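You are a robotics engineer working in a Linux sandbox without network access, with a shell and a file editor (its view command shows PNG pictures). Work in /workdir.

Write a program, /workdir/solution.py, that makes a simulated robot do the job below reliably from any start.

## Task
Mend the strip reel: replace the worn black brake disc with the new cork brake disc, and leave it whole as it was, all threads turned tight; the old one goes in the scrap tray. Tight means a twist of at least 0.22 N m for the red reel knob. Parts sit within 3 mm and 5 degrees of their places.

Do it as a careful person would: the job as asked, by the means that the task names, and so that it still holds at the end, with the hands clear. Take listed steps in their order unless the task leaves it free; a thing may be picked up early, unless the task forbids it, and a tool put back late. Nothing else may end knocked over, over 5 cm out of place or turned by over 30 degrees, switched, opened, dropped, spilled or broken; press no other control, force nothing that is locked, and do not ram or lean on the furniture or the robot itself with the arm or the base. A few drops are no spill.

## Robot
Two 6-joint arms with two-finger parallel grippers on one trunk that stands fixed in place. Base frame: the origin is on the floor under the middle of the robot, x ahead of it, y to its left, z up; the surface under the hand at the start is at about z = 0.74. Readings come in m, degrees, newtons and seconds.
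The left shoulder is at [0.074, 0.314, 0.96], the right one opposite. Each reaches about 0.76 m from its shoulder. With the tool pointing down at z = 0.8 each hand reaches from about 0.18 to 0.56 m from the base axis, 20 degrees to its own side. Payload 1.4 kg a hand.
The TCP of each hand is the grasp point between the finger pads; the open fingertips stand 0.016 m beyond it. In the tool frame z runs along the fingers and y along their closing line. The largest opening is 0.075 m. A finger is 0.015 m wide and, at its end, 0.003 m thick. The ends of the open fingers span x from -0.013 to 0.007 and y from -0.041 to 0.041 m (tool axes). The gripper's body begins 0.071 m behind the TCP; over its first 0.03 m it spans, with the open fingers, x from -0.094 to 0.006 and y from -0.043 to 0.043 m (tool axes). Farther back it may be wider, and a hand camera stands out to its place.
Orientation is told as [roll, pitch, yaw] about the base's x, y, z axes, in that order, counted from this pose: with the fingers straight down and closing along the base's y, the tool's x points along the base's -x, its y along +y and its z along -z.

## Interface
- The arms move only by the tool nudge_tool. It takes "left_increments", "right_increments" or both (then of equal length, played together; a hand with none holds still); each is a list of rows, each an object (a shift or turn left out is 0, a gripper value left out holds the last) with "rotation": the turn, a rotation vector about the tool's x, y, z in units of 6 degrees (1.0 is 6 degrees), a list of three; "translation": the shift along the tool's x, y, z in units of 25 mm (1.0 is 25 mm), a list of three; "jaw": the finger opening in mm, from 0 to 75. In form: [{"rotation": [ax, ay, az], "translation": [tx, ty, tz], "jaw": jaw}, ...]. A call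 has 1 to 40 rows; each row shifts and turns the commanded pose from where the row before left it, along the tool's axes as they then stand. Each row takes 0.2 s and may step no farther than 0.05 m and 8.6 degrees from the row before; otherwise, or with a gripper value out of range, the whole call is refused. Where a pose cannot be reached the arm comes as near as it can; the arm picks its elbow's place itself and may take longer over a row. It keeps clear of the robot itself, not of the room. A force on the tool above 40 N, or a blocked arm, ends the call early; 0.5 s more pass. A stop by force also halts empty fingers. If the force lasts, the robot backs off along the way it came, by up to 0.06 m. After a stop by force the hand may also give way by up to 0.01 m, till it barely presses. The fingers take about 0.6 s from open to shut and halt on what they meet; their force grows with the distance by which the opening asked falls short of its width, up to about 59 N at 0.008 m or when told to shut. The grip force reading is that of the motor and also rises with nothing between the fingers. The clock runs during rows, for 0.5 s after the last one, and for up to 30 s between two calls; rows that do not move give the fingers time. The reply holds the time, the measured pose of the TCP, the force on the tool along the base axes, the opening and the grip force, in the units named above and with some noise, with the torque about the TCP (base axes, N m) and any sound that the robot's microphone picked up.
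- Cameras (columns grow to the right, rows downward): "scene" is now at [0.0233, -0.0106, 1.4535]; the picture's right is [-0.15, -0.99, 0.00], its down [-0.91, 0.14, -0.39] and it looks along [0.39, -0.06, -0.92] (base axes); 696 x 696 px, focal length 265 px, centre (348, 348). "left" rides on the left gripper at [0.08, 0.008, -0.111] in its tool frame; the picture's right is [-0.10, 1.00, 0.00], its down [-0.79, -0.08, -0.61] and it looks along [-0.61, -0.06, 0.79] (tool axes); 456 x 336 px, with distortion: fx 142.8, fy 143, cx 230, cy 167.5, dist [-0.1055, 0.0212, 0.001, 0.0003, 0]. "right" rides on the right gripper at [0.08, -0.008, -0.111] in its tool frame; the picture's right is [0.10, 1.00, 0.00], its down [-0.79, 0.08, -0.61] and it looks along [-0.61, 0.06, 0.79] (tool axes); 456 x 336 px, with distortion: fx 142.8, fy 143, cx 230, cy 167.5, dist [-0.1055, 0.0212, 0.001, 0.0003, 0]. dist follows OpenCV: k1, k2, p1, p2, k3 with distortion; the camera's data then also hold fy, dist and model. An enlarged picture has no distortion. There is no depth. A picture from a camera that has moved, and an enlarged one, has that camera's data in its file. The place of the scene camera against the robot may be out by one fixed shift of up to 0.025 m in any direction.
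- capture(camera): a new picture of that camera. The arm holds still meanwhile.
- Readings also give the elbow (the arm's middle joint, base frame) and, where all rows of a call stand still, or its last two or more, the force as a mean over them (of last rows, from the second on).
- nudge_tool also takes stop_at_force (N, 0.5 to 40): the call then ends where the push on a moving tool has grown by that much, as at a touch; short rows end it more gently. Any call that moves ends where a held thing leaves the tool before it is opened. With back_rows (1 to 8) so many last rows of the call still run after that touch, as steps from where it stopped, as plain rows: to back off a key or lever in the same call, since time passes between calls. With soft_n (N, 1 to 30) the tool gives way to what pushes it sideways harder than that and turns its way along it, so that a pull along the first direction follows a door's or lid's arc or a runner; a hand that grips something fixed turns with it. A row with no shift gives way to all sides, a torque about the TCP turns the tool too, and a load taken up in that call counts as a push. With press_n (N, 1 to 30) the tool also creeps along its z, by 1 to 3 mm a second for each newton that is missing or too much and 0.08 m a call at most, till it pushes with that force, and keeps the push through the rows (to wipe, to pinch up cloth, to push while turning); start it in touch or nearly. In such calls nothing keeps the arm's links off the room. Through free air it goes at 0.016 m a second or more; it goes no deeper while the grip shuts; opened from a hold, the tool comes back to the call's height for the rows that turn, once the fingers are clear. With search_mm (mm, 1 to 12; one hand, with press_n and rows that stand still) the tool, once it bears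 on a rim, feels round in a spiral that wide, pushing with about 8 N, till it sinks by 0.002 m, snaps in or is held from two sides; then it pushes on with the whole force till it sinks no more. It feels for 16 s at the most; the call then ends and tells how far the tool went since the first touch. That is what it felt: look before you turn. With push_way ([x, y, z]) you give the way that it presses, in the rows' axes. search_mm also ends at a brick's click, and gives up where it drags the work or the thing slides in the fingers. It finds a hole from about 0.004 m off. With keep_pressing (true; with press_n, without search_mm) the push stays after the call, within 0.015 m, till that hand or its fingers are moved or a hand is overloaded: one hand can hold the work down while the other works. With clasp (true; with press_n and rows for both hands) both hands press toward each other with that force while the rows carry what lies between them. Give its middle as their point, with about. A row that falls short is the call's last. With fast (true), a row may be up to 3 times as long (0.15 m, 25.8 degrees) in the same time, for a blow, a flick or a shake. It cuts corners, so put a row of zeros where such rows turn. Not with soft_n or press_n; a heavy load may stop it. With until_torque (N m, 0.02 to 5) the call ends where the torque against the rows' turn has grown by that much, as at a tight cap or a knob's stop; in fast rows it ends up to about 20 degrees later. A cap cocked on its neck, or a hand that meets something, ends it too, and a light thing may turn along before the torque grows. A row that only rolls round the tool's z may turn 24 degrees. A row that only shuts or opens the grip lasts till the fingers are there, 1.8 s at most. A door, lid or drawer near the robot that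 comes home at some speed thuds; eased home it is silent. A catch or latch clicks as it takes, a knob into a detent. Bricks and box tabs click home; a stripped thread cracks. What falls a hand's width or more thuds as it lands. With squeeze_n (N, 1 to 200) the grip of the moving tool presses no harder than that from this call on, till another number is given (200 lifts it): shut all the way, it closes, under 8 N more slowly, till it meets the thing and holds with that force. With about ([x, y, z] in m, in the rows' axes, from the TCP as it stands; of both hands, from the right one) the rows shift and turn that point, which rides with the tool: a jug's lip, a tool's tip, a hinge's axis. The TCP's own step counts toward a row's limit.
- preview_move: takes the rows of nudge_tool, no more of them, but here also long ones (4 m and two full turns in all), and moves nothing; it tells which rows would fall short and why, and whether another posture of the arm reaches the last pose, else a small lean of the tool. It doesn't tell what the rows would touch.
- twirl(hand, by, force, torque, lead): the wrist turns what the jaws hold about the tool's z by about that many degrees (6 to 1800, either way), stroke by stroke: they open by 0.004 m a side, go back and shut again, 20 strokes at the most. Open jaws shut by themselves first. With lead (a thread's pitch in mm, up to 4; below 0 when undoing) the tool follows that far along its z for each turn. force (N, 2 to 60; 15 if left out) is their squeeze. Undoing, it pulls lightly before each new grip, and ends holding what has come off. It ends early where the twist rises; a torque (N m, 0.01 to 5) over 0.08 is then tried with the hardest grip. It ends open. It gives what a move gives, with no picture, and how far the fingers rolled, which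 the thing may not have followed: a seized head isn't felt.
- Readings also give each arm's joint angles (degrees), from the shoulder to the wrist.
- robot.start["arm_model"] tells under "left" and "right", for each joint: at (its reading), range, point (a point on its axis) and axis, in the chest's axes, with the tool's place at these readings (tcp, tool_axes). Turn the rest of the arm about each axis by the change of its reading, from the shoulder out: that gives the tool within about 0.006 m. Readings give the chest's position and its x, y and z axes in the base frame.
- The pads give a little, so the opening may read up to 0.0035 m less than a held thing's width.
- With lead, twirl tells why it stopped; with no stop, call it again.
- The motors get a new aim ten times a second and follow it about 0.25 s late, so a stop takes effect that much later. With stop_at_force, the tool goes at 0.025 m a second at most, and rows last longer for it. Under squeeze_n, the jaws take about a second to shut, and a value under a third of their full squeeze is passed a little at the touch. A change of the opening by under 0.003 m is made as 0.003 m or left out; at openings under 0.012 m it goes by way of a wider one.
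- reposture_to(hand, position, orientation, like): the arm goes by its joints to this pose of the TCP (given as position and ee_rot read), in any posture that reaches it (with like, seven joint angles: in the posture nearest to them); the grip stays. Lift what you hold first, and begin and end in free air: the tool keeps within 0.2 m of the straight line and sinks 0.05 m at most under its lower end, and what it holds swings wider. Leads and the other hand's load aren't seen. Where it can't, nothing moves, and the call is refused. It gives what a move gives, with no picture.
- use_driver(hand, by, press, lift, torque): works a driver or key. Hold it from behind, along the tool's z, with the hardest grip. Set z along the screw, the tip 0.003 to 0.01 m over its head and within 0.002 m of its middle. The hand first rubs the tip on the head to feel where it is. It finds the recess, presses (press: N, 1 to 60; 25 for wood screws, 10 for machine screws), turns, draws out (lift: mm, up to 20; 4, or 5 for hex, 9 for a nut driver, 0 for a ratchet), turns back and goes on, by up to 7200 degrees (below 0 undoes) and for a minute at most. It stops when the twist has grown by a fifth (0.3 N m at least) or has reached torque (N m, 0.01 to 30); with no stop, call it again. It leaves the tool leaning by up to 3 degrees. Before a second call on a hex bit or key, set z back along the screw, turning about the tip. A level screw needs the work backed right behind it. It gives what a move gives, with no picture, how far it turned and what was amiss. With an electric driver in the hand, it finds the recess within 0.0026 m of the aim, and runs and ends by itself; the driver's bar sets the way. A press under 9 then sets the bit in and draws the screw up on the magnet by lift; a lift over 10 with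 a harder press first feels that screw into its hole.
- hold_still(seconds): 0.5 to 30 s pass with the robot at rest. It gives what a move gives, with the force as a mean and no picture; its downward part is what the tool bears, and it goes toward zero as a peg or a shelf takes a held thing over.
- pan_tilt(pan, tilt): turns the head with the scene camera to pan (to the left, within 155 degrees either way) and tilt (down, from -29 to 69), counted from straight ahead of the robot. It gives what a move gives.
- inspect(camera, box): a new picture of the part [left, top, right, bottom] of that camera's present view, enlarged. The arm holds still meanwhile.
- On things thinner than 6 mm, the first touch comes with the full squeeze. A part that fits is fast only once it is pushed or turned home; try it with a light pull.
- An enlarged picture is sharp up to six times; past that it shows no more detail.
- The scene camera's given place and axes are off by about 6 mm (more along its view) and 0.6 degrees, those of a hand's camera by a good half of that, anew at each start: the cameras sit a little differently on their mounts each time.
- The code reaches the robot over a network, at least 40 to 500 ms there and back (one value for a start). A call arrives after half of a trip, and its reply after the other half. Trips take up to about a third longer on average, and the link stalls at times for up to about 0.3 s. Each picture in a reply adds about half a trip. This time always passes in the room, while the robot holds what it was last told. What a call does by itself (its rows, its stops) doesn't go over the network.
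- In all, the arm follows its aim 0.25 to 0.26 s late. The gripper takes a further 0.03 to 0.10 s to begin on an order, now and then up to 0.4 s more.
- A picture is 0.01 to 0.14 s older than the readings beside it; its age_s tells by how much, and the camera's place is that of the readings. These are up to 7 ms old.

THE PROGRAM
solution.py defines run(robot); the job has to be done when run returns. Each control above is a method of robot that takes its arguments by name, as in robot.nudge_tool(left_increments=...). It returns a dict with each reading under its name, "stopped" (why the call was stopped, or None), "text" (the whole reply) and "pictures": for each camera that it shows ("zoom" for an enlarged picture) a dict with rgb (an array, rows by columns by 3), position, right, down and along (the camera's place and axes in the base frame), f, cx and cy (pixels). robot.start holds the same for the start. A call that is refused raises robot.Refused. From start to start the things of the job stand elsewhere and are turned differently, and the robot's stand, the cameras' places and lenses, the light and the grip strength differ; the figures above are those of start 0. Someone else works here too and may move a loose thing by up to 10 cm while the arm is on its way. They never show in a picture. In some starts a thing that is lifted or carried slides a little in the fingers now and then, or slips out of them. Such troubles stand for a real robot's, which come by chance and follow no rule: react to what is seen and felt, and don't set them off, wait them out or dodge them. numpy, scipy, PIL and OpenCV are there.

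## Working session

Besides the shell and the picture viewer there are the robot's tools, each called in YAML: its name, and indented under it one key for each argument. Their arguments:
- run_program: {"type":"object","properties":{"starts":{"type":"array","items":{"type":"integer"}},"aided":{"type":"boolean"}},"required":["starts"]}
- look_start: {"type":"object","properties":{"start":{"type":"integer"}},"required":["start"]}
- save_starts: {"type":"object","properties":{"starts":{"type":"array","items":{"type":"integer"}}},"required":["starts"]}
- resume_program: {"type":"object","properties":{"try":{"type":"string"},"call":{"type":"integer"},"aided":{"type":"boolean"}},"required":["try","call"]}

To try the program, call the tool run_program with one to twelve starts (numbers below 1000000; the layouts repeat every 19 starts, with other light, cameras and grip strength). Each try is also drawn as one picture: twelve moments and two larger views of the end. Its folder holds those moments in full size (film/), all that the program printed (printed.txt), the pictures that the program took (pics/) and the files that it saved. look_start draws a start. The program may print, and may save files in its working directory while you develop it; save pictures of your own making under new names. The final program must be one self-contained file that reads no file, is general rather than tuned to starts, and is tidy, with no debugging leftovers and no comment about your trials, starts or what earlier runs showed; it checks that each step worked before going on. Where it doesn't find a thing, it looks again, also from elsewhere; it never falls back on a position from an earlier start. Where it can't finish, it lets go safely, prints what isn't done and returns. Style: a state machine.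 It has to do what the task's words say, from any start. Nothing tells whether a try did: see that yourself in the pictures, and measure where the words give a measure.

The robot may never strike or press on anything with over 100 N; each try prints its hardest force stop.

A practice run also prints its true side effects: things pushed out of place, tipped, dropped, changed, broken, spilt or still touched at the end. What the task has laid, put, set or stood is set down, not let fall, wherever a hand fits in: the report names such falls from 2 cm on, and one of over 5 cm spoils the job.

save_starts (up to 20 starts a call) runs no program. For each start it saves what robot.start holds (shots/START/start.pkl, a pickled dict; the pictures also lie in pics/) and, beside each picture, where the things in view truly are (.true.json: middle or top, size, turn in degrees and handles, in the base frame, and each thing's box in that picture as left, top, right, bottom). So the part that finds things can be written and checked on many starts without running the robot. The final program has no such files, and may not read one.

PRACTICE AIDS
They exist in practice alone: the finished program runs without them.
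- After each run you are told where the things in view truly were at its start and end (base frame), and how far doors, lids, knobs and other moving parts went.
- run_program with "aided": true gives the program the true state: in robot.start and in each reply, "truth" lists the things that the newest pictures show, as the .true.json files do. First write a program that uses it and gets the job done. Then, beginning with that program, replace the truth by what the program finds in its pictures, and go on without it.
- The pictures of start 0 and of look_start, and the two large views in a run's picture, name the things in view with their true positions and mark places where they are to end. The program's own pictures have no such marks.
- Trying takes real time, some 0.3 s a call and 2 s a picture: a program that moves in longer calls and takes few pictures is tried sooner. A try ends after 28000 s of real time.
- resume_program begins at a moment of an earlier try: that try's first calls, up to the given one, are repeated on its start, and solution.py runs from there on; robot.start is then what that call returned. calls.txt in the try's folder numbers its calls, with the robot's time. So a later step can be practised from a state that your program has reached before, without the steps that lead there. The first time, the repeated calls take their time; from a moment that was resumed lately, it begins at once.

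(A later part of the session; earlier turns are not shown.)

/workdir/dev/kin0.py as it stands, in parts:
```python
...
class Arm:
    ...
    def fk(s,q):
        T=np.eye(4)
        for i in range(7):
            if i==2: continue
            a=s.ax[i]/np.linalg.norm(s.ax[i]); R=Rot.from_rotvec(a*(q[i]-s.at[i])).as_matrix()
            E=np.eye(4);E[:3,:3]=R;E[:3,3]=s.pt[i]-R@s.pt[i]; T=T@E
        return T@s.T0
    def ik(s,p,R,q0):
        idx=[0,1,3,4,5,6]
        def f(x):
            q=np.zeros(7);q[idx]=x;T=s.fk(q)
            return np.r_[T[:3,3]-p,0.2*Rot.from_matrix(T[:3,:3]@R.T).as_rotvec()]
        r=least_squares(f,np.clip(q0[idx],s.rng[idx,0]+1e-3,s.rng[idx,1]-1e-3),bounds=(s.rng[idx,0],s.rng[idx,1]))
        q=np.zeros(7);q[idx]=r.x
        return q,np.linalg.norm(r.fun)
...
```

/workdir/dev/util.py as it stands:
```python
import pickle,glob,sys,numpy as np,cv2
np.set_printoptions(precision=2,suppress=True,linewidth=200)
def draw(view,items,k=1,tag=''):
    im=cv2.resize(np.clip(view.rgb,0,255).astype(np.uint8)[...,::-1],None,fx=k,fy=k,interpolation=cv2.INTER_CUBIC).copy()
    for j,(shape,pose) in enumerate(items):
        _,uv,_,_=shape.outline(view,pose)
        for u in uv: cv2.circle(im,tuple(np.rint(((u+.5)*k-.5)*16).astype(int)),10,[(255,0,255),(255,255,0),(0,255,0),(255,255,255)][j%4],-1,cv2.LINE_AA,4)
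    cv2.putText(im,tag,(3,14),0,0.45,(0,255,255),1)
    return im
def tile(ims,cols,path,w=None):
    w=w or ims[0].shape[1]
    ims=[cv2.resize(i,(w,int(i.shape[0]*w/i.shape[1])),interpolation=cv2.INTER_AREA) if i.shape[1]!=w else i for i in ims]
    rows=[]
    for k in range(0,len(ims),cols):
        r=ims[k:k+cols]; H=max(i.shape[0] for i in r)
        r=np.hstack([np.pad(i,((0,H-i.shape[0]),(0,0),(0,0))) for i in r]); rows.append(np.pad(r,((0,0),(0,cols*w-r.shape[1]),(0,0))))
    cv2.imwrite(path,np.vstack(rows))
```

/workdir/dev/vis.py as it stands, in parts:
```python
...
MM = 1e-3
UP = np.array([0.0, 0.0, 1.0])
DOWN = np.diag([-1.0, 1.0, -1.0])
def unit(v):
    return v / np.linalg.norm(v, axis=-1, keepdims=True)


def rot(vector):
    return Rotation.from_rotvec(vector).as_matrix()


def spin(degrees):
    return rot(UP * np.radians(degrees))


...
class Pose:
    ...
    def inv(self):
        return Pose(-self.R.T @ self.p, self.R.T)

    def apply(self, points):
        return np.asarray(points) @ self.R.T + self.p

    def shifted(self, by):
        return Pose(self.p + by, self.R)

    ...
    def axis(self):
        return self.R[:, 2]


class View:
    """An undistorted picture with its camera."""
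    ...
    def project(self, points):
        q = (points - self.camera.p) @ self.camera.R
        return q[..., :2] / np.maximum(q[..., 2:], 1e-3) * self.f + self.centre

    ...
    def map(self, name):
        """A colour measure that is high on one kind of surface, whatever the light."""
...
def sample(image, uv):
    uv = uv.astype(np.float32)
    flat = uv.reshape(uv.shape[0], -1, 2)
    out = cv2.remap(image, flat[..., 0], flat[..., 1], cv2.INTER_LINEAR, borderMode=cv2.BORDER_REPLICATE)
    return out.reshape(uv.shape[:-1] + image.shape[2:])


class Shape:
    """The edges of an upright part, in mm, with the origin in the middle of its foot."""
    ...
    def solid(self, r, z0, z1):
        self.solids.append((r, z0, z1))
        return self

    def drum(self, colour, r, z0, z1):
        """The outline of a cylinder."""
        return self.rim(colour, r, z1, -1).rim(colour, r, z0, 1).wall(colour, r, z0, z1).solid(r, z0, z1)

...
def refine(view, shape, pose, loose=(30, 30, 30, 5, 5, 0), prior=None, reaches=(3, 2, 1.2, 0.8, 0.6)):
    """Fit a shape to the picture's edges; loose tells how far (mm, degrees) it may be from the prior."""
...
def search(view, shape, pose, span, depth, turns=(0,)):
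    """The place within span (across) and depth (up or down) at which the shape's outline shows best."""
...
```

View /workdir/v/a.png

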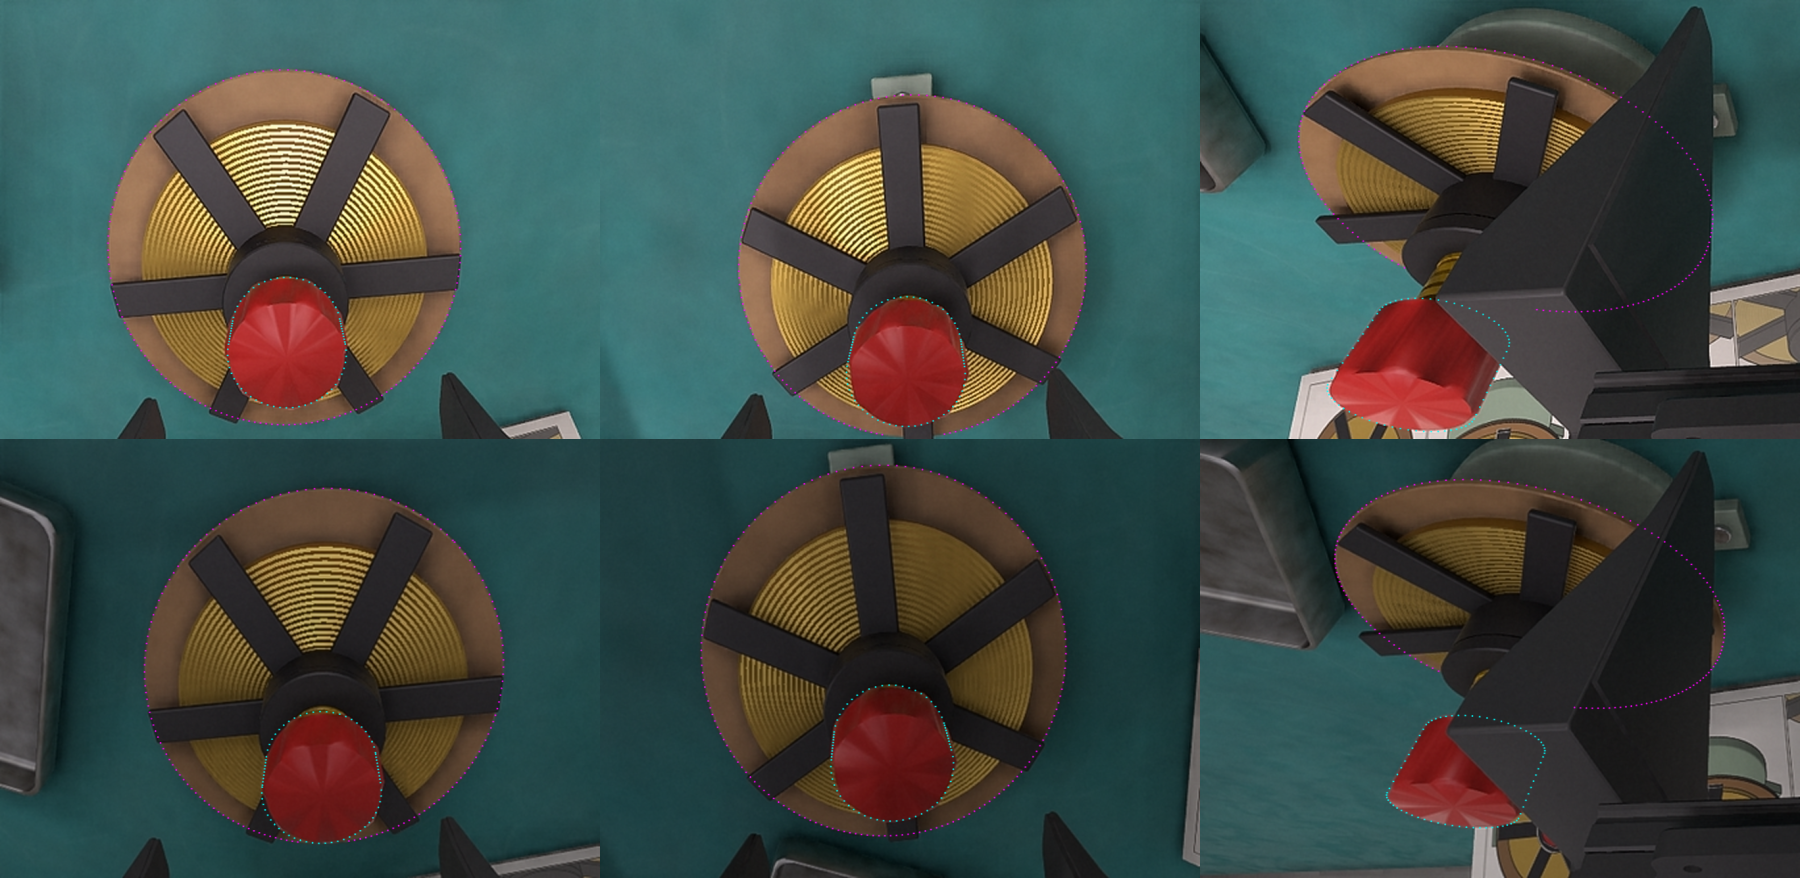

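```bash
cd /workdir/dev; cat > t2.py <<'EOF'
from util import *
from vis import *
def tool(r,h): return Pose(r[h+'_position'],Rotation.from_euler('xyz',r[h+'_ee_rot'],degrees=True).as_matrix()@DOWN)
K={2:(.377,.18),7:(.427,.23),8:(.377,.18),9:(.377,.13),12:(.377,.18),18:(.427,.23)}
FL=Shape().drum('warm',70,0,2.5).solid(19,51,71).solid(22,8,31)
def ortho(v,pose,z,half,n=450):
    g=np.linspace(-half,half,n); X,Y=np.meshgrid(g,-g)
    P=pose.apply(np.dstack([X,Y,0*X+z])*MM)
    im=np.clip(sample(v.rgb,v.project(P)),0,255).astype(np.uint8)[...,::-1].copy()
    for r in range(5,int(half),5):
        for a in np.arange(0,6.28,0.1): cv2.circle(im,(int(n/2+r/half*n/2*np.cos(a)),int(n/2+r/half*n/2*np.sin(a))),0,(255,255,255) if r%10 else (255,255,0),-1)
    return im
log=pickle.load(open(f'../runs/003_start18/log.pkl','rb'))
ins=[r for n,k,r in log if n=='inspect']
v=View(ins[0]['pictures']['zoom']); p=search(v,FL,Pose([.427,.23,.787]),0.025,0.012); p,q=refine(v,FL,p)
v2=View(ins[1]['pictures']['zoom'])
ims=[ortho(v2,p,71,26),ortho(v2,p,31,30),ortho(v,p,10,75)]
# fingertips
for s in K:
    log=pickle.load(open(f'../runs/004_start{s}/log.pkl','rb'))
    ins=[(k,{**log[j-1][2],**r}) for j,(n,k,r) in enumerate(log) if n=='inspect'][:8]
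    for i,(k,r) in enumerate(ins):
        h=k['camera']; v=View(r['pictures']['zoom']); T=tool(r,h)
        if i%4==0: print(s,h,'cam in tool',(T.inv()@v.camera).p/MM, end=' ')
        if s==7 and i<3:
            im=draw(v,[]); w=r[h+'_width']/2
            for sy in(-1,1):
              for x,z,c in[(0,0,(0,0,255)),(0.007,0.016,(0,255,255)),(-0.013,0.016,(255,255,0)),(0,.016,(255,255,255))]:
                u=v.project(T.apply([x,sy*w,z])); cv2.circle(im,tuple(u.astype(int)),2,c,-1)
            ims.append(im)
        print(r[h+'_width'],end=' ' if i%4<3 else '\n')
tile(ims,3,'../v/a.png',450)
EOF
python3 t2.py
```

```text
2 left cam in tool [  80.3     7.59 -110.77] 0.075 0.04 0.0081 0.0746
2 right cam in tool [  80.19   -8.92 -111.05] 0.075 0.04 0.0081 0.075
7 left cam in tool [  80.49    7.7  -110.36] 0.0749 0.0399 0.008 0.0749
7 right cam in tool [  79.53   -8.17 -110.89] 0.0749 0.0399 0.008 0.0749
8 left cam in tool [  80.5     7.98 -110.56] 0.0751 0.04 0.0081 0.0748
8 right cam in tool [  81.55   -8.5  -110.7 ] 0.0751 0.04 0.0081 0.0748
9 left cam in tool [  80.69    7.59 -110.55] 0.0749 0.0399 0.0079 0.0749
9 right cam in tool [  81.09   -8.79 -110.93] 0.0749 0.0399 0.0079 0.0749
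12 left cam in tool [  80.32    7.53 -110.49] 0.0749 0.0401 0.0079 0.0749
12 right cam in tool [  79.51   -7.89 -110.65] 0.0749 0.0401 0.0079 0.0746
18 left cam in tool [  80.12    7.85 -110.83] 0.075 0.0399 0.008 0.0746
18 right cam in tool [  80.3    -8.87 -110.65] 0.075 0.0399 0.008 0.0746
```

View /workdir/v/a.png

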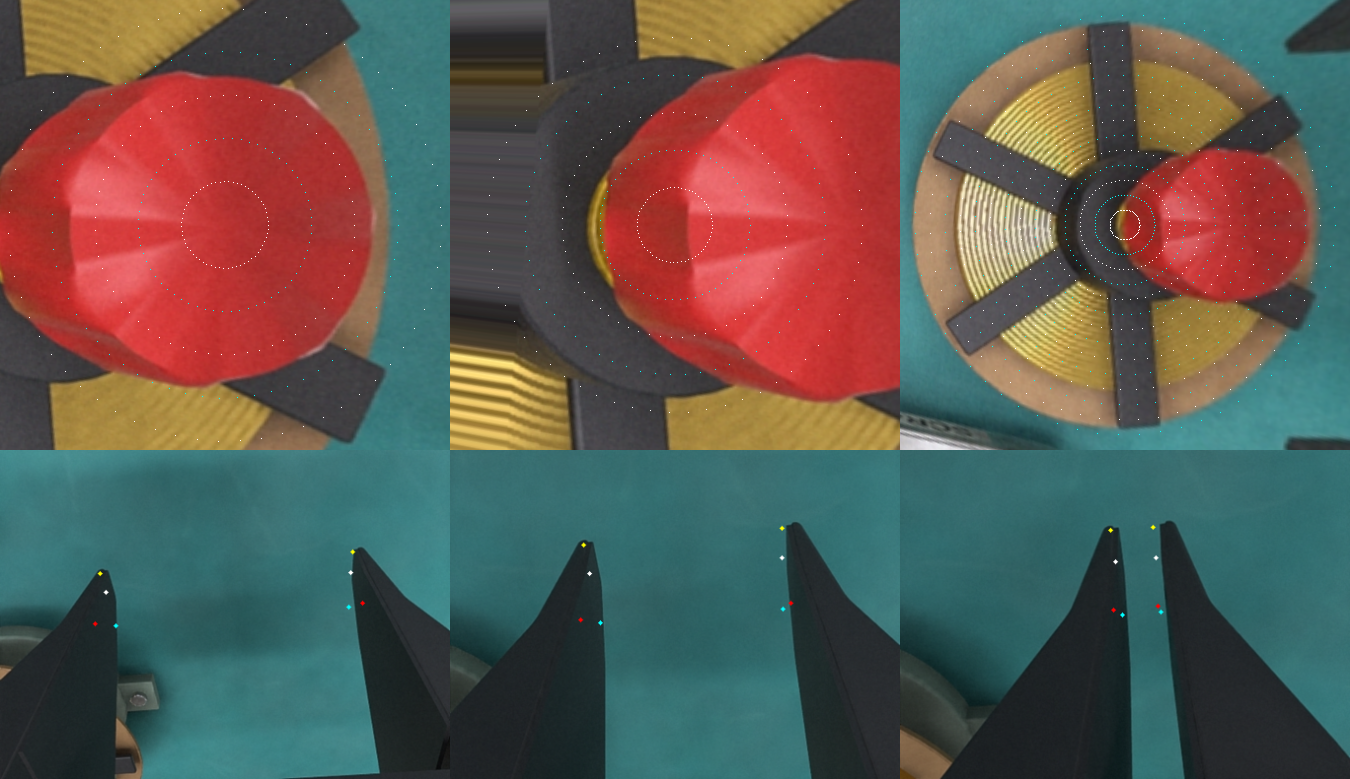

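```bash
cd /workdir/dev; cat > t3.py <<'EOF'
from util import *
from vis import *
from kin0 import Arm
from scipy.optimize import least_squares
def tool(r,h): return Pose(r[h+'_position'],Rotation.from_euler('xyz',r[h+'_ee_rot'],degrees=True).as_matrix()@DOWN)
K={2:(.377,.18),7:(.427,.23),8:(.377,.18),9:(.377,.13),12:(.377,.18),18:(.427,.23)}
FL=Shape().drum('warm',70,0,2.5).solid(19,51,71).solid(22,8,31)
def tips(v,T,w):
    out=[]
    for sy in(-1,1):
        gx=np.arange(-8,22,0.1); gy=np.arange(-10,12,0.1)
        X,Y=np.meshgrid(gx,gy,indexing='ij')
        m=sample(v.map('warm'),v.project(T.apply(np.dstack([X,sy*(w/2+Y),0*X+16])*MM)))
        bg=np.median(m[-30:]); fg=np.percentile(m[:40],90)
        cov=np.clip((m-bg)/(fg-bg),0,1)>0.5
        wid=cov.sum(1)*0.1; i=np.argmax(wid<1.2)
        ys=gy[cov[i-12:i-4].nonzero()[1]].mean()
        out.append([gx[i],sy*(w/2+ys),16])
    return np.array(out)
for s in K:
    st=pickle.load(open(f'../shots/{s}/start.pkl','rb'))
    log=pickle.load(open(f'../runs/004_start{s}/log.pkl','rb'))
    ins=[(k,{**log[j-1][2],**r}) for j,(n,k,r) in enumerate(log) if n=='inspect']
    mount={}
    for h in('left','right'):
        cam=tool(st,h).inv()@View(st['pictures'][h]).camera
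        P=[];W=[]
        for k,r in ins[:8]:
            if k['camera']!=h: continue
            v=View(r['pictures']['zoom']); w=r[h+'_width']/MM
            P.append(tips(v,v.camera@cam.inv(),w)); W.append(w)
        P=np.array(P); sep=P[:,1,1]-P[:,0,1]; a,b=np.polyfit(W,sep,1)
        mid=cam.p/MM+(P[0].mean(0)-cam.p/MM)/a
        print(s,h,'cam',cam.p/MM,'scale %.4f delta %.2f'%(a,b/a),'tip mid',mid,'dx',P[0,1,0]-P[0,0,0], 'rep',P[3].mean(0)-P[0].mean(0))
        mount[h]=(cam,mid-[7,0,16])
    h='left'; A=Arm(st['arm_model'][h],np.array(st['chest position'])); cam,off=mount[h]
    obs=[]
    for k,r in ins[9:-2]:
        v=View(r['pictures']['zoom']); p=search(v,FL,Pose([*K[s],0.787]),0.025,0.012); p,q=refine(v,FL,p)
        T=v.camera@cam.inv(); qq,e=A.ik(T.p,T.R,np.radians(r['left_joint angles']))
        obs.append((qq,Pose(-off*MM)@T.inv()@p))
    def res(x,raw=False):
        o=[]
        for q,pt in obs:
            dq=np.zeros(7); dq[[0,1,3,4,5,6]]=np.radians(x[:6])
            T=A.fk(q+dq); P=Pose(T[:3,3],T[:3,:3])@Pose([0,0,0],rot(np.radians(x[6:9])))@pt
            o.append(np.r_[(P.p-[*K[s],0.787])/MM-x[9:12],np.degrees(P.axis[:2])/0.2])
        return np.array(o) if raw else np.r_[np.ravel(o),x[:6]/3,x[6:9]/0.4,x[9:12]/[1,1,1]]
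    r=least_squares(res,np.zeros(12)); R=res(r.x,True)
    print('   offs',r.x[:6],'cam',r.x[6:9],'d',r.x[9:],'rms',R.std(0)*[1,1,1,.2,.2])
    if s==18: print(R[:,:3].T)
EOF
python3 t3.py
```

```text
2 left cam [  80.52    8.17 -110.86] scale 1.1303 delta -1.93 tip mid [12.11  2.59  1.37] dx 0.0 rep [0.05 0.02 0.  ]
2 right cam [  80.12   -8.78 -111.25] scale 1.1092 delta -2.80 tip mid [12.67 -1.92  3.47] dx -0.3999999999999986 rep [0. 0. 0.]
   offs [-0.21 -0.24 -1.94  4.05  0.9   0.97] cam [-0.07  0.32 -0.19] d [-2.16  0.81 -0.12] rms [1.08 2.25 0.25 0.26 0.19]
7 left cam [  80.4     8.01 -110.63] scale 1.0765 delta -3.23 tip mid [12.86  1.84  7.01] dx 0.0 rep [ 0.   -0.01  0.  ]
7 right cam [  79.64   -8.23 -110.91] scale 1.1294 delta -1.61 tip mid [8.77 1.37 1.46] dx -0.7999999999999972 rep [-0.1   0.01  0.  ]
   offs [ 0.33 -2.65  0.63  1.35  0.69  0.16] cam [ 0.1   0.36 -0.21] d [-1.06  0.21  0.12] rms [1.59 2.63 0.62 0.28 0.2 ]
8 left cam [  80.48    8.01 -110.76] scale 1.1283 delta -3.85 tip mid [14.51  0.34  1.59] dx -0.09999999999999964 rep [-0.1  -0.02  0.  ]
8 right cam [  81.25   -8.01 -111.11] scale 1.1659 delta -3.60 tip mid [20.65 -0.81 -2.09] dx -0.19999999999999574 rep [-0.05 -0.04  0.  ]
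   offs [ 1.8  -5.21  3.45 -2.11  1.91  0.57] cam [-0.    0.56 -0.31] d [ 0.69 -0.22 -0.03] rms [1.84 2.28 1.55 0.26 0.24]
9 left cam [  80.3     8.11 -110.51] scale 1.1411 delta -3.71 tip mid [10.98  1.81  0.35] dx -0.9999999999999964 rep [ 0.05 -0.05  0.  ]
9 right cam [  80.92   -8.87 -111.23] scale 1.1443 delta -3.94 tip mid [13.35 -1.09 -0.04] dx -0.1999999999999993 rep [ 0. -0.  0.]
   offs [ 1.61 -4.95  3.49 -2.47  0.68 -1.09] cam [ 0.58  0.16 -0.32] d [ 1.11 -0.56  0.3 ] rms [2.16 2.54 1.6  0.2  0.22]
12 left cam [  80.51    7.89 -110.73] scale 1.1324 delta -4.05 tip mid [14.84  0.59  1.19] dx -0.09999999999999964 rep [-0.05  0.03  0.  ]
12 right cam [  79.84   -8.23 -110.69] scale 1.1251 delta -3.44 tip mid [12.7  -1.82  1.92] dx -0.3999999999999986 rep [0.   0.02 0.  ]
   offs [-2.12  1.22 -4.56  8.05 -1.68  1.3 ] cam [-0.01  0.56 -0.34] d [-4.29  1.58 -0.12] rms [1.65 3.64 0.67 0.25 0.27]
18 left cam [  80.3     7.53 -110.63] scale 1.0781 delta -2.49 tip mid [14.07  2.07  6.82] dx 0.1999999999999993 rep [0.05 0.02 0.  ]
18 right cam [  80.52   -9.21 -110.76] scale 1.1210 delta -1.83 tip mid [ 9.63 -3.07  2.32] dx -0.6999999999999975 rep [ 0.   -0.01  0.  ]
   offs [ 1.68 -6.03  5.53 -4.64  1.32 -4.32] cam [-0.1   0.01 -0.15] d [ 1.9  -0.33  0.51] rms [2.17 1.89 1.47 0.18 0.22]
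[[ 1.22  1.41  2.67 -0.59  0.95  1.59  2.69  1.42 -0.97 -5.67 -0.9   1.41 -0.02 -3.74 -0.83  1.24]
 [-0.73 -0.65  0.24 -0.27 -1.96  0.22  1.79 -0.72 -2.78 -2.34 -1.05  0.54  3.01  4.66  1.08 -1.37]
 [ 0.63  0.95  2.51 -2.62  0.17  0.51  1.7   1.12  0.05 -2.48  0.21  1.15 -0.55 -2.48 -1.08  0.72]]
```

```bash
cd /workdir/dev; sed -i 's/gy=np.arange(-10,12,0.1)/gy=np.arange(-min(10,w\/2+1),12,0.1)/' t3.py; python3 t3.py
```

```text
2 left cam [  80.52    8.17 -110.86] scale 1.0519 delta 3.00 tip mid [7.01 2.18 9.74] dx 0.0 rep [0.05 0.02 0.  ]
2 right cam [  80.12   -8.78 -111.25] scale 1.0187 delta 3.01 tip mid [ 6.68 -1.32 13.66] dx -0.3999999999999986 rep [0. 0. 0.]
   offs [-0.45  1.41 -2.29  3.    0.83  0.99] cam [-0.05 -0.01 -0.09] d [-1.4   0.52 -0.18] rms [0.72 0.92 0.5  0.23 0.14]
7 left cam [  80.4     8.01 -110.63] scale 0.9811 delta 3.08 tip mid [ 6.3   1.24 18.44] dx 0.0 rep [ 0.   -0.01  0.  ]
7 right cam [  79.64   -8.23 -110.91] scale 1.0554 delta 3.06 tip mid [3.8  2.04 9.34] dx -0.7999999999999972 rep [-0.1   0.01  0.  ]
   offs [ 0.19 -0.48  0.03  0.13  0.65  0.51] cam [ 0.12 -0.07 -0.07] d [-0.46  0.09 -0.16] rms [0.44 0.71 0.37 0.21 0.14]
8 left cam [  80.48    8.01 -110.76] scale 1.0187 delta 3.08 tip mid [ 7.41 -0.48 13.68] dx -0.09999999999999964 rep [-0.1  -0.02  0.  ]
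8 right cam [  81.25   -8.01 -111.11] scale 1.0574 delta 3.04 tip mid [14.43 -0.07  9.1 ] dx -0.19999999999999574 rep [-0.05 -0.04  0.  ]
   offs [ 1.45 -2.7   2.77 -3.59  1.82  0.93] cam [ 0.02  0.09 -0.17] d [ 1.61 -0.58 -0.13] rms [0.35 0.91 0.79 0.21 0.21]
9 left cam [  80.3     8.11 -110.51] scale 1.0310 delta 3.18 tip mid [ 3.58  1.14 12.2 ] dx -0.9999999999999964 rep [ 0.05 -0.05  0.  ]
9 right cam [  80.92   -8.87 -111.23] scale 1.0303 delta 3.17 tip mid [ 5.87 -0.23 12.26] dx -0.1999999999999993 rep [ 0. -0.  0.]
   offs [ 1.2  -2.57  2.8  -3.8   0.56 -0.67] cam [ 0.6  -0.32 -0.22] d [ 1.55 -0.81 -0.01] rms [0.53 0.82 0.79 0.14 0.12]
12 left cam [  80.51    7.89 -110.73] scale 1.0181 delta 3.14 tip mid [ 7.47 -0.23 13.74] dx -0.09999999999999964 rep [-0.05  0.03  0.  ]
12 right cam [  79.84   -8.23 -110.69] scale 1.0205 delta 3.18 tip mid [ 5.82 -1.16 13.46] dx -0.3999999999999986 rep [0.   0.02 0.  ]
   offs [-2.35  3.5  -4.79  6.39 -1.78  1.53] cam [ 0.03  0.07 -0.08] d [-3.18  1.16 -0.14] rms [0.98 1.38 1.15 0.17 0.1 ]
18 left cam [  80.3     7.53 -110.63] scale 0.9927 delta 3.15 tip mid [ 8.37  1.6  16.93] dx 0.1999999999999993 rep [0.05 0.02 0.  ]
18 right cam [  80.52   -9.21 -110.76] scale 1.0410 delta 3.26 tip mid [ 4.18 -2.6  11.01] dx -0.6999999999999975 rep [ 0.   -0.01  0.  ]
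   offs [ 1.59 -3.95  4.74 -5.62  1.33 -3.81] cam [-0.1  -0.37 -0.16] d [ 2.42 -0.43  0.27] rms [0.77 1.06 0.83 0.15 0.16]
[[ 0.34  0.06  1.66 -1.32  0.63  0.68  1.1   0.59 -0.09 -1.15 -0.02  0.56  0.31 -0.86 -0.48  0.38]
 [-0.59 -0.44  0.22  0.1  -1.36  0.34  1.44 -0.63  0.24  1.44  1.98  0.66 -0.23 -0.13 -2.19 -1.3 ]
 [ 0.28  0.54  1.43 -1.5   0.05  0.12  0.93  0.78  0.05 -1.37  0.19  0.8  -0.3  -1.25 -0.83  0.35]]
```

```bash
cd /workdir/dev; sed -i 's/mid-\[7,0,16\]/mid-[7,0,13]/; s/^        print(s,h,.cam.*$//' t3.py; python3 t3.py; sed -i 's/x\[9:12\]\/\[1,1,1\]/x[9:12]\/20/' t3.py; python3 t3.py
```

```text
   offs [-0.45  1.54 -1.8   2.38  0.83  1.02] cam [-0.05 -0.01 -0.1 ] d [-1.39  0.52 -0.11] rms [0.69 0.91 0.54 0.23 0.14]
   offs [ 0.19 -0.34  0.49 -0.47  0.65  0.53] cam [ 0.12 -0.07 -0.07] d [-0.42  0.08 -0.09] rms [0.4  0.7  0.38 0.21 0.14]
   offs [ 1.44 -2.5   3.19 -4.2   1.82  0.95] cam [ 0.02  0.1  -0.17] d [ 1.58 -0.57 -0.07] rms [0.38 0.91 0.73 0.21 0.21]
   offs [ 1.2  -2.38  3.21 -4.4   0.57 -0.6 ] cam [ 0.6  -0.32 -0.22] d [ 1.53 -0.8   0.05] rms [0.56 0.83 0.73 0.14 0.12]
   offs [-2.34  3.6  -4.26  5.76 -1.78  1.58] cam [ 0.03  0.07 -0.08] d [-3.15  1.15 -0.05] rms [0.95 1.38 1.19 0.17 0.1 ]
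   offs [ 1.58 -3.76  5.12 -6.2   1.34 -3.8 ] cam [-0.1  -0.37 -0.17] d [ 2.42 -0.43  0.32] rms [0.83 1.07 0.77 0.15 0.16]
[[ 0.37 -0.08  1.78 -1.43  0.66  0.71  1.15  0.64 -0.08 -1.21 -0.01  0.61  0.31 -0.93 -0.5   0.42]
 [-0.6  -0.41  0.2   0.13 -1.36  0.33  1.42 -0.64  0.26  1.5   2.    0.64 -0.25 -0.14 -2.21 -1.31]
 [ 0.25  0.53  1.31 -1.36  0.04  0.09  0.84  0.74  0.04 -1.27  0.18  0.76 -0.26 -1.11 -0.79  0.32]]
   offs [-0.24 -0.01  1.51  0.68  0.82  1.29] cam [-0.04 -0.05 -0.11] d [-10.17   1.92  -4.47] rms [0.48 0.7  0.3  0.23 0.14]
   offs [ 0.09 -0.71  1.5  -1.09  0.65  0.58] cam [ 0.12 -0.08 -0.08] d [-2.34  1.05 -1.92] rms [0.33 0.69 0.36 0.21 0.14]
   offs [ 0.67 -0.42  0.38 -3.54  1.82  0.63] cam [ 0.02  0.16 -0.13] d [12.63  0.56 -0.75] rms [0.35 0.65 0.31 0.21 0.2 ]
   offs [ 0.61 -0.34 -0.23 -3.05  0.55 -1.1 ] cam [ 0.59 -0.27 -0.17] d [12.29 -1.71  1.81] rms [0.41 0.63 0.28 0.14 0.12]
   offs [-1.13 -0.22  1.87  3.54 -1.84  2.03] cam [ 0.05 -0.04 -0.08] d [-23.8   -0.09  -2.05] rms [0.39 0.65 0.32 0.17 0.09]
   offs [ 0.79 -1.12 -0.33 -3.47  1.31 -4.17] cam [-0.09 -0.3  -0.09] d [16.46  2.36  6.49] rms [0.24 0.73 0.25 0.15 0.16]
[[-0.15  0.1   0.1  -0.2   0.22  0.15 -0.    0.07 -0.3  -0.33 -0.26  0.02  0.57  0.38 -0.18 -0.14]
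 [-0.41 -0.36  0.84 -0.59  0.34  0.52  0.38 -0.41 -0.6  -0.56  1.13  0.85  0.56  0.73 -1.35 -1.08]
 [-0.03 -0.09  0.28 -0.25 -0.07 -0.21  0.11  0.4  -0.03 -0.44  0.09  0.42  0.07  0.17 -0.43  0.02]]
```

```bash
cd /workdir/dev; cat > core.py <<'EOF'
from vis import *
#---

TABLE = 0.74
WIDE = 75.0
TIP = np.array([7.0, 0.0, 13.0])
TIP_THICKNESS = 3.1
FINGER = np.array([(8, -0.5, 15), (8, 4, 15), (-14, -0.5, 17), (8, 8, -6), (8, 34, -50), (8, 34, -75),
                   (8, -0.5, -75), (-62, -0.5, -75)], float)


class Trouble(Exception):
    """A step did not work."""


def upright(p, yaw):
    return Pose(p, spin(yaw) @ DOWN)


def heading(R):
    """The yaw of a tool that points down."""
    return np.degrees(np.arctan2(-R[0, 1], R[1, 1]))


def wrap(degrees, period=360.0):
    return (degrees + period / 2) % period - period / 2


def blend(a, b, t):
    turn = Rotation.from_matrix(a.R.T @ b.R).as_rotvec()
    return Pose(a.p + t * (b.p - a.p), a.R @ rot(t * turn))


def ring(centre, radius, count=16):
    a = np.linspace(0, 2 * np.pi, count, endpoint=False)
    return centre + radius * np.c_[np.cos(a), np.sin(a), 0 * a]


def camera_of(picture):
    axes = np.array([picture["right"], picture["down"], picture["along"]]).T
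    return Pose(picture["position"], Rotation.from_matrix(axes).as_matrix())


class Link:
    """The robot with its newest readings."""

    def __init__(self, robot):
        self.robot, self.readings = robot, dict(robot.start)

    def __call__(self, control, **arguments):
        try:
            reply = getattr(self.robot, control)(**arguments)
        except self.robot.Refused as refusal:
            raise Trouble(f"{control} was refused: {refusal}") from None
        self.readings.update(reply)
        return reply

    def zoom(self, camera, uv):
        """An enlarged picture of the part of the camera's view that holds these pixels."""
        size = np.array(self.robot.start["pictures"][camera]["rgb"].shape[1::-1])
        low = np.clip(uv.min(0), 0, size - 24)
        high = np.clip(uv.max(0), low + 24, size)
        box = [int(round(x)) for x in (*low, *high)]
        return View(self("inspect", camera=camera, box=box)["pictures"]["zoom"])


class Hand:
    """One arm. Its poses are true ones: what its camera sees corrects what its motors read."""

    SPREAD = np.r_[np.radians([1.0, 1.0, 3.0, 4.0, 2.0, 0.35, 0.35, 1.0, 1.0]),
                   np.array([6, 6, 8, 8, 8, 3, 3, 3, 3]) * MM]

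    def __init__(self, link, side):
        self.link, self.side = link, side
        start = link.robot.start
        model = start["arm_model"][side]
        chest = np.array(start["chest position"])
        joints = np.array(model["point"]) + chest
        tool = Pose(model["tcp"] + chest, Rotation.from_matrix(np.array(model["tool_axes"]).T).as_matrix())
        self.base = np.r_[joints[0, :2], joints[1, 2]]
        self.links = [np.linalg.norm(a - b) for a, b in
                      ((joints[1], self.base), (joints[3], joints[1]), (joints[4], joints[3]))]
        self.crank = tool.inv().apply(joints[6]) * [1, 1, 0]
        self.wrist = np.linalg.norm(joints[4] - tool.apply(self.crank))
        self.limits = np.array(model["range"])
        self.lens = start["pictures"][side]
        self.aim = self.reading()
        self.given_mount = self.aim.inv() @ camera_of(self.lens)
        self.mount = self.given_mount
        self.error = np.zeros(len(self.SPREAD))
        self.sightings = []

    def read(self, name):
        return np.array(self.link.readings[f"{self.side}_{name}"], float)

    def reading(self):
        return Pose(self.read("position"), Rotation.from_euler("xyz", self.read("ee_rot"), degrees=True).as_matrix() @ DOWN)

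    @property
    def pose(self):
        return self.corrected(self.reading())

    @property
    def goal(self):
        return self.corrected(self.aim)

    @property
    def width(self):
        return float(self.read("width")) / MM

    def bearing(self, point):
        return np.degrees(np.arctan2(*(point - self.base)[1::-1]))

    def effects(self, read):
        """How each of the arm's errors shifts and turns the tool at this pose."""
        roll = read.apply(self.crank)
        out = unit((roll - self.base) * [1, 1, 0])
        side, none = np.cross(UP, out), np.zeros(3)
        far, high = ((roll - self.base) @ out - 0.42) / 0.2, (roll[2] - 0.85) / 0.2
        turns = [(UP, self.base), (side, self.base), (read.axis, roll), (side, roll), (out, roll),
                 (read.R[:, 0], read.p), (read.R[:, 1], read.p), (side * far, roll), (side * high, roll)]
        shifts = [out, side, UP, *np.eye(3)[:2], out * far, out * high, UP * far, UP * high]
        return np.array([np.r_[np.cross(axis, read.p - point), axis] for axis, point in turns]
                        + [np.r_[shift, none] for shift in shifts]).T

    def corrected(self, read):
        change = self.effects(read) @ self.error
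        return Pose(read.p + change[:3], rot(change[3:]) @ read.R)

    def command_for(self, pose):
        read = pose
        for _ in range(4):
            change = self.effects(read) @ self.error
            read = Pose(pose.p - change[:3], rot(-change[3:]) @ pose.R)
        return read

    def learn(self, view, seen, place, doubt):
        """Fit the arm's errors to all sightings of upright things at known places (doubt: mm and degrees)."""
        self.sightings.append((view.read, self.effects(view.read), view.tool.inv() @ seen, np.array(place),
                               np.r_[np.array(doubt[:3]) * MM, np.radians([doubt[3]] * 2)]))
        for _ in range(3):
            matrix, vector = np.diag(self.SPREAD ** -2), -self.error / self.SPREAD ** 2
            for read, effects, relative, where, sigma in self.sightings:
                change = effects @ self.error
                tool = Pose(read.p + change[:3], rot(change[3:]) @ read.R)
                thing = tool @ relative
                miss = np.r_[thing.p - where, thing.axis[:2]] / sigma
                slope = np.r_[effects[:3] + np.cross(effects[3:].T, thing.p - tool.p).T,
                              np.cross(effects[3:].T, thing.axis).T[:2]] / sigma[:, None]
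                weight = 1 / np.sqrt(1 + (miss / 2.5) ** 2)
                matrix += slope.T @ (slope * weight[:, None])
                vector -= slope.T @ (miss * weight)
            self.error = self.error + np.linalg.solve(matrix, vector)
        return self.corrected(view.read) @ view.tool.inv() @ seen

    def slack(self, pose):
        """Degrees left to the nearest end of a joint's range at this pose; negative out of reach."""
        read = self.command_for(pose)
        arm = read.apply(self.crank) - self.wrist * read.axis - self.base
        out = unit(arm * [1, 1, 0])
        offset, upper, fore = self.links
        r, z = arm @ out - offset, arm[2]
        cosine = (r * r + z * z - upper ** 2 - fore ** 2) / (2 * upper * fore)
        if cosine > 1:
            return -30.0 * cosine
        bend = np.arccos(max(cosine, -1))
        forearm = np.arctan2(z, r) - np.arctan2(upper * np.sin(bend), fore + upper * np.cos(bend))
        pitch = 76.2 + np.degrees(forearm - np.arctan2(read.axis @ out, -read.axis[2]))
        roll = abs(wrap(heading(read.R) - self.bearing(self.base + arm)))
        return min(self.limits[4, 1] - pitch, self.limits[6, 1] - roll, (np.degrees(bend) - 8) / 2,
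                   self.limits[3, 1] - 13.8 - np.degrees(bend))

    def rows(self, poses):
        """Rows that take the aim through these read poses."""
        rows, last = [], self.aim
        for pose in poses:
            step = last.inv() @ pose
            rows.append({"translation": (step.p / 0.025).tolist(),
                         "rotation": (Rotation.from_matrix(step.R).as_rotvec(degrees=True) / 6).tolist()})
            last = pose
        return rows

    def path(self, goals, step, turn=7.0):
        poses, last = [], self.goal
        for goal in goals:
            turned = np.degrees(Rotation.from_matrix(last.R.T @ goal.R).magnitude())
            count = int(max(np.linalg.norm(goal.p - last.p) / step, turned / turn)) + 1
            poses += [self.command_for(blend(last, goal, (i + 1) / count)) for i in range(count)]
            last = goal
        return poses

    def nudge(self, rows, **options):
        return self.link("nudge_tool", **{f"{self.side}_increments": rows}, **options)

    def move(self, *goals, step=0.025, turn=7.0, jaw=None, rest=0, **options):
        """Go through these poses; tells why the move was stopped, if it was."""
        poses = self.path(goals, step, turn)
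        poses += poses[-1:] * rest
        for first in range(0, len(poses), 40):
            part = poses[first:first + 40]
            rows = self.rows(part)
            if jaw is not None:
                rows[0]["jaw"] = jaw
            stopped = self.nudge(rows, **options)["stopped"]
            self.aim = self.reading() if stopped else part[-1]
            if stopped:
                return stopped
        return None

    def set_jaw(self, opening, **options):
        return self.nudge([{"jaw": float(opening)}, {}], **options)

    def look(self, points):
        """An enlarged picture of these points, with the fingers masked."""
        seen = (self.pose @ self.mount).inv().apply(points)
        seen[:, 2] = np.maximum(seen[:, 2], 0.65 * np.linalg.norm(seen[:, :2], axis=1))
        lens = self.lens
        matrix = np.array([[lens["f"], 0, lens["cx"]], [0, lens.get("fy", lens["f"]), lens["cy"]], [0, 0, 1]])
        uv = cv2.projectPoints(seen, np.zeros(3), np.zeros(3), matrix, np.array(lens.get("dist", np.zeros(5)), float))[0]
        view = self.link.zoom(self.side, uv.reshape(-1, 2))
        view.read = view.camera @ self.given_mount.inv()
        view.tool = self.corrected(view.read)
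        view.camera = view.tool @ self.mount
        for sign in (-1, 1):
            corners = (FINGER + [0, self.width / 2, 0]) * [1, sign, 1] * MM
            hull = cv2.convexHull(np.rint(view.project(view.tool.apply(corners))).astype(np.int32))
            cv2.fillConvexPoly(view.free, hull, 0)
        return view

    def find_fingertips(self):
        """Place the camera against the open fingers, seen over the bare bench."""
        half = (self.width + TIP_THICKNESS) / 2
        corners = [(x, y, TIP[2]) for x in (-14, 26) for y in (-half - 13, half + 13)]
        self.mount = self.given_mount
        view = self.look(self.pose.apply(np.array(corners) * MM))
        x, y = np.meshgrid(np.arange(-10, 22, 0.1), np.arange(-11, 11, 0.1), indexing="ij")
        tips = []
        for sign in (-1, 1):
            plane = np.dstack([x, y + sign * half, 0 * x + TIP[2]])
            warmth = sample(view.map("warm"), view.project(view.tool.apply(plane * MM)))
            bench, finger = np.median(warmth[-30:]), np.percentile(warmth[:40], 92)
            covered = warmth > (bench + finger) / 2
            end = np.argmax(covered.sum(1) < 12)
            if finger - bench < 0.25 or end < 30 or covered[end + 15:].mean() > 0.01 or covered[end - 12].sum() > 45:
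                return False
            tips.append([x[end, 0], plane[end - 12:end - 4, :, 1][covered[end - 12:end - 4]].mean(), TIP[2]])
        tips, eye = np.array(tips), self.mount.p / MM
        off = eye + (tips.mean(0) - eye) * 2 * half / (tips[1, 1] - tips[0, 1]) - TIP
        if np.linalg.norm(off) > 14 or abs(tips[1, 0] - tips[0, 0]) > 2.5:
            return False
        self.mount = self.given_mount.shifted(-off * MM)
        return True
EOF
cat > build.py <<'EOF'
import sys,re
# build.py file... : joins the files into solution.py
out=[]
for f in sys.argv[1:]:
    s=open('/workdir/dev/'+f).read()
    if '#---\n' in s: s=s.split('#---\n',1)[1]
    out.append(s.rstrip('\n')+'\n')
open('/workdir/solution.py','w').write('\n'.join(out))
EOF
cat > rec.py <<'EOF'
#---
import pickle as _pk
np.set_printoptions(precision=2,suppress=True,linewidth=200)
_LOG=[]
_call=Link.__call__
def _rec(self,control,**a):
    r=_call(self,control,**a); _LOG.append((control,a,{k:v for k,v in r.items() if k!='pictures'})); return r
Link.__call__=_rec
_VIEWS=[]
_zoom=Link.zoom
def _z(self,camera,uv):
    v=_zoom(self,camera,uv); v.name=camera; v.n=len(_LOG); v.fits=[]; _VIEWS.append(v); return v
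Link.zoom=_z
def _save():
    out=[]
    for v in _VIEWS:
        out.append(dict(name=v.name,n=v.n,jpg=cv2.imencode('.png',v.rgb.astype(np.uint8))[1],cam=(v.camera.p,v.camera.R),f=v.f,centre=v.centre,free=np.packbits(v.free),
                        tool=(v.tool.p,v.tool.R) if hasattr(v,'tool') else None,read=(v.read.p,v.read.R) if hasattr(v,'read') else None,fits=v.fits))
    _pk.dump((_LOG,out),open('log.pkl','wb'))
def show(h,tag=''):
    r=h.link.readings; s=h.side; e=(h.reading().p-h.aim.p)/MM
    print(tag,'t%.0f'%r['clock'],'p',h.pose.p/MM,'yaw %.1f'%heading(h.pose.R),'err',e.round(1),'rerr',Rotation.from_matrix(h.reading().R@h.aim.R.T).as_rotvec(degrees=True).round(1),'F',r[s+'_contact_force'],'T',r[s+'_wrist_torque'],'w %.1f'%h.width,r[s+'_grip_force'],r['stopped'] or '')
def extra(r):
    return ' | '.join(l for l in r['text'].split('\n') if not l.startswith(('left_','right_','chest','head','clock','left joints','right joints')))
def truth(r,name):
    for t in r.get('truth',[]):
        if t['name']==name and 'centre' in t: return t
_run=run
def run(robot):
    try: _run(robot)
    finally: _save()
EOF
cat >> util.py <<'EOF'
def load(run):
    import vis
    log,vs=pickle.load(open(f'/workdir/runs/{run}/log.pkl','rb')); out=[]
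    for d in vs:
        v=vis.View.__new__(vis.View); v.rgb=cv2.imdecode(d['jpg'],1).astype(np.float32); v.camera=vis.Pose(*d['cam']); v.f=d['f']; v.centre=d['centre']
        h,w=v.rgb.shape[:2]; v.free=np.unpackbits(d['free'])[:h*w].reshape(h,w); v.maps={}; v.name=d['name']; v.n=d['n']; v.fits=d['fits']
        if d['tool']: v.tool=vis.Pose(*d['tool']); v.read=vis.Pose(*d['read'])
        out.append(v)
    return log,out
EOF
cat > e1.py <<'EOF'
#---
FL=Shape().drum('warm',70,0,2.5).solid(19,51,71).solid(22,8,31)
def run(robot):
    link=Link(robot); L=Hand(link,'left'); R=Hand(link,'right')
    k=np.array(truth(robot.start,'red reel knob')['centre']); base=np.r_[k[:2],0.787]
    R.move(upright([0.22,-0.5,0.98],-30))
    L.move(upright([0.33,0.38,0.93],0),upright([0.33,0.38,0.84],0))
    print(L.find_fingertips(),(L.mount.p-L.given_mount.p)/MM)
    L.move(upright([0.33,0.38,0.9],0))
    def see():
        v=L.look(ring(base,0.09)); p=search(v,FL,Pose(base),0.025,0.012); p,q=refine(v,FL,p)
        p2=L.learn(v,p,base,(.8,.8,.5,.25))
        print('see',(p.p-base)/MM,np.degrees(p.axis[:2]),'%.2f'%q,'->',(p2.p-base)/MM,np.degrees(p2.axis[:2]),'slack %.0f'%L.slack(L.pose),link.readings['left_joint angles']); return p2
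    for d,yaw in [([-0.03,0,.05],0),([0.03,0,.05],0),([0,0,.045],-50),([0,0,.045],40),([0,0,.04],0)]:
        L.move(upright(k+d,yaw),rest=2); p=see()
    L.move(upright(p.p+[0,0,0.066],0),step=0.01,rest=2); show(L); p=see()
    L.move(upright(p.p+[0,0,0.066],0),rest=2); show(L)
    L.look(ring(k,0.03))
    L.set_jaw(0,squeeze_n=25); show(L,'grip')
    L.look(ring(k,0.03))
    for i in range(8):
        r=link('twirl',hand='left',by=-180,force=25,lead=-1.25); print(extra(r)); show(L,'twirl')
        link('capture',camera='left'); print(truth(link.readings,'red reel knob'))
        if 'off' in r['text']: break
    L.aim=L.reading()
    L.move(L.goal.shifted([0,0,0.03]),step=0.005); show(L,'lift')
    L.look(np.r_[ring(k,0.03),ring(k+[0,0,0.04],0.03)])
    L.move(upright([0.33,0.38,0.89],0)); show(L)
    L.look(ring(L.pose.p,0.03))
    L.move(upright([0.33,0.38,0.77],0)); show(L)
    st=L.move(upright([0.33,0.38,0.745],0),step=0.003,stop_at_force=5); print(extra(link.readings)); show(L,'touch')
    L.move(L.goal); show(L,'still')
    for i in range(4):
        L.move(L.goal.shifted([0,0,-0.002])); show(L,'press')
    link('hold_still',seconds=3); show(L,'hold')
    L.move(L.goal.shifted([0,0,0.008])); show(L,'back')
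    L.set_jaw(60); show(L,'open')
    L.move(L.goal.shifted([0,0,0.04])); show(L,'up')
    L.look(ring(np.array([.33,.38,.75]),0.03))
    print(extra(link('preview_move',left_increments=L.rows([upright([0.198,0.147,0.757],0)]))))
    print(extra(link('preview_move',left_increments=L.rows([upright([0.198,0.147,0.757],-90)]))))
    print(extra(link('preview_move',left_increments=L.rows([upright([0.198,0.147,0.82],0)]))))
    print(extra(link('preview_move',left_increments=L.rows([upright([0.25,0.147,0.78],0)]))))
EOF
python3 build.py vis.py core.py e1.py rec.py
```

```text
(no output)
```

run_program:
  starts: [18]
  aided: true

```text
start 18: the program ran to its end; ended at 334 s after 56 calls; force stops 0; side effects: none; picture: runs/005_start18/film.png
truly, at the start (base frame, m): new cork brake disc middle [0.378, -0.027, 0.745], turned 42.0 degrees; brass coil reel middle [0.427, 0.23, 0.799], turned -90.0 degrees; black star keeper middle [0.427, 0.23, 0.806], turned -90.0 degrees; yellow brake spring middle [0.427, 0.23, 0.828], turned -90.0 degrees; red reel knob middle [0.427, 0.23, 0.848], turned -90.0 degrees; scrap tray top [0.341, 0.108, 0.744], turned 163.0 degrees; yellow plug middle [0.335, -0.442, 0.747], turned 1.0 degrees; white plug middle [0.251, -0.442, 0.747], turned 1.0 degrees; scrap tray middle [0.341, 0.108, 0.752], turned 163.0 degrees
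truly, at the end (base frame, m): new cork brake disc middle [0.378, -0.027, 0.745], turned 42.0 degrees; brass coil reel middle [0.427, 0.23, 0.799], turned -90.0 degrees; black star keeper middle [0.427, 0.23, 0.806], turned -90.0 degrees; yellow brake spring middle [0.427, 0.23, 0.828], turned -90.0 degrees; red reel knob middle [0.427, 0.23, 0.853], turned -37.0 degrees; scrap tray top [0.341, 0.108, 0.744], turned 163.0 degrees; white plug middle [0.251, -0.442, 0.747], turned 1.0 degrees; yellow plug middle [0.335, -0.442, 0.747], turned 1.0 degrees; scrap tray middle [0.341, 0.108, 0.752], turned 163.0 degrees
], 'size': [0.038, 0.038, 0.02], 'yaw': -92.0, 'tilt': 0, 'foot_top_z': [0.843, 0.863]}
lift t309 p [428.91 232.01 866.94] yaw 58.1 err [-0.2  0.7 -1.3] rerr [0.  0.  0.1] F [0.2, 0.3, -0.6] T [0.02, -0.02, 0.01] w 54.1 0.0 
 t312 p [329.74 379.31 890.14] yaw 0.3 err [-0.2 -0.7  0.2] rerr [-0.3 -0.1  0.4] F [0.8, 0.6, -0.9] T [0.04, 0.0, 0.01] w 54.1 0.0 
 t315 p [328.82 379.62 769.77] yaw 0.1 err [-1.2 -0.4 -0.2] rerr [-0.2 -0.   0.2] F [-0.1, -0.5, 0.3] T [0.02, 0.01, 0.01] w 54.1 0.0 
stopped in row 7 (left hand): the force on the tool changed by as much as was asked; the commanded pose now lies on the row's line, as far along as the tool got
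touch t317 p [328.85 380.34 756.91] yaw 0.2 err [0. 0. 0.] rerr [0. 0. 0.] F [0.5, 0.3, 1.1] T [0.02, -0.05, 0.0] w 54.1 0.1 stopped in row 7 (left hand): the force on the tool changed by as much as was asked; the commanded pose now lies on the row's line, as far along as the tool got
still t318 p [328.95 380.34 756.91] yaw 0.2 err [ 0.1 -0.   0. ] rerr [-0.  0. -0.] F [0.3, -0.1, 1.1] T [0.01, -0.01, -0.03] w 54.1 0.1 
press t319 p [328.96 379.94 756.51] yaw 0.1 err [ 0.1 -0.4  1.6] rerr [ 0.  -0.  -0.1] F [0.0, 0.5, 4.3] T [0.18, -0.07, -0.03] w 54.1 0.0 
press t321 p [328.75 380.45 755.82] yaw 0.2 err [-0.1  0.1  2.9] rerr [ 0.1  0.  -0. ] F [0.2, -1.2, 9.9] T [0.27, -0.1, 0.0] w 54.1 0.1 
press t322 p [328.34 380.75 755.33] yaw 0.3 err [-0.5  0.4  4.4] rerr [ 0.3  0.2 -0. ] F [0.0, -2.8, 15.6] T [0.47, -0.18, -0.04] w 53.9 0.0 
press t323 p [328.24 380.54 755.24] yaw 0.2 err [-0.6  0.2  6.3] rerr [ 0.4  0.4 -0.1] F [1.0, -0.9, 20.3] T [0.38, -0.25, 0.03] w 54.1 0.1 
hold t327 p [328.24 380.54 755.24] yaw 0.2 err [-0.6  0.2  6.3] rerr [ 0.4  0.4 -0.1] F [1.0, -1.4, 19.7] T [0.23, -0.25, 0.03] w 54.1 0.0 
back t328 p [328.74 380.54 756.34] yaw 0.3 err [-0.1  0.2 -0.6] rerr [ 0.4  0.2 -0. ] F [2.1, 1.1, 4.2] T [0.13, -0.05, -0.03] w 54.2 0.0 
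open t330 p [328.66 379.33 756.32] yaw 0.2 err [-0.2 -1.  -0.6] rerr [ 0.2 -0.1 -0. ] F [0.9, -0.3, 0.6] T [0.04, 0.02, -0.07] w 60.2 0.1 
up t331 p [328.74 380.42 795.32] yaw 0.2 err [-0.1  0.1 -1.6] rerr [ 0.2 -0.2 -0. ] F [0.8, 1.2, -1.5] T [0.01, 0.02, 0.0] w 60.2 0.1 
every row is in reach
left hand would fall short: row 1 (row 1: the arm would meet the robot's body; short by 0.043 m and 15.0 degrees; no clear posture reaches the last pose from here; it does with the tool turned by [0.0, 30.0, 0.0] degrees about the base axes)
every row is in reach
every row is in reach
```

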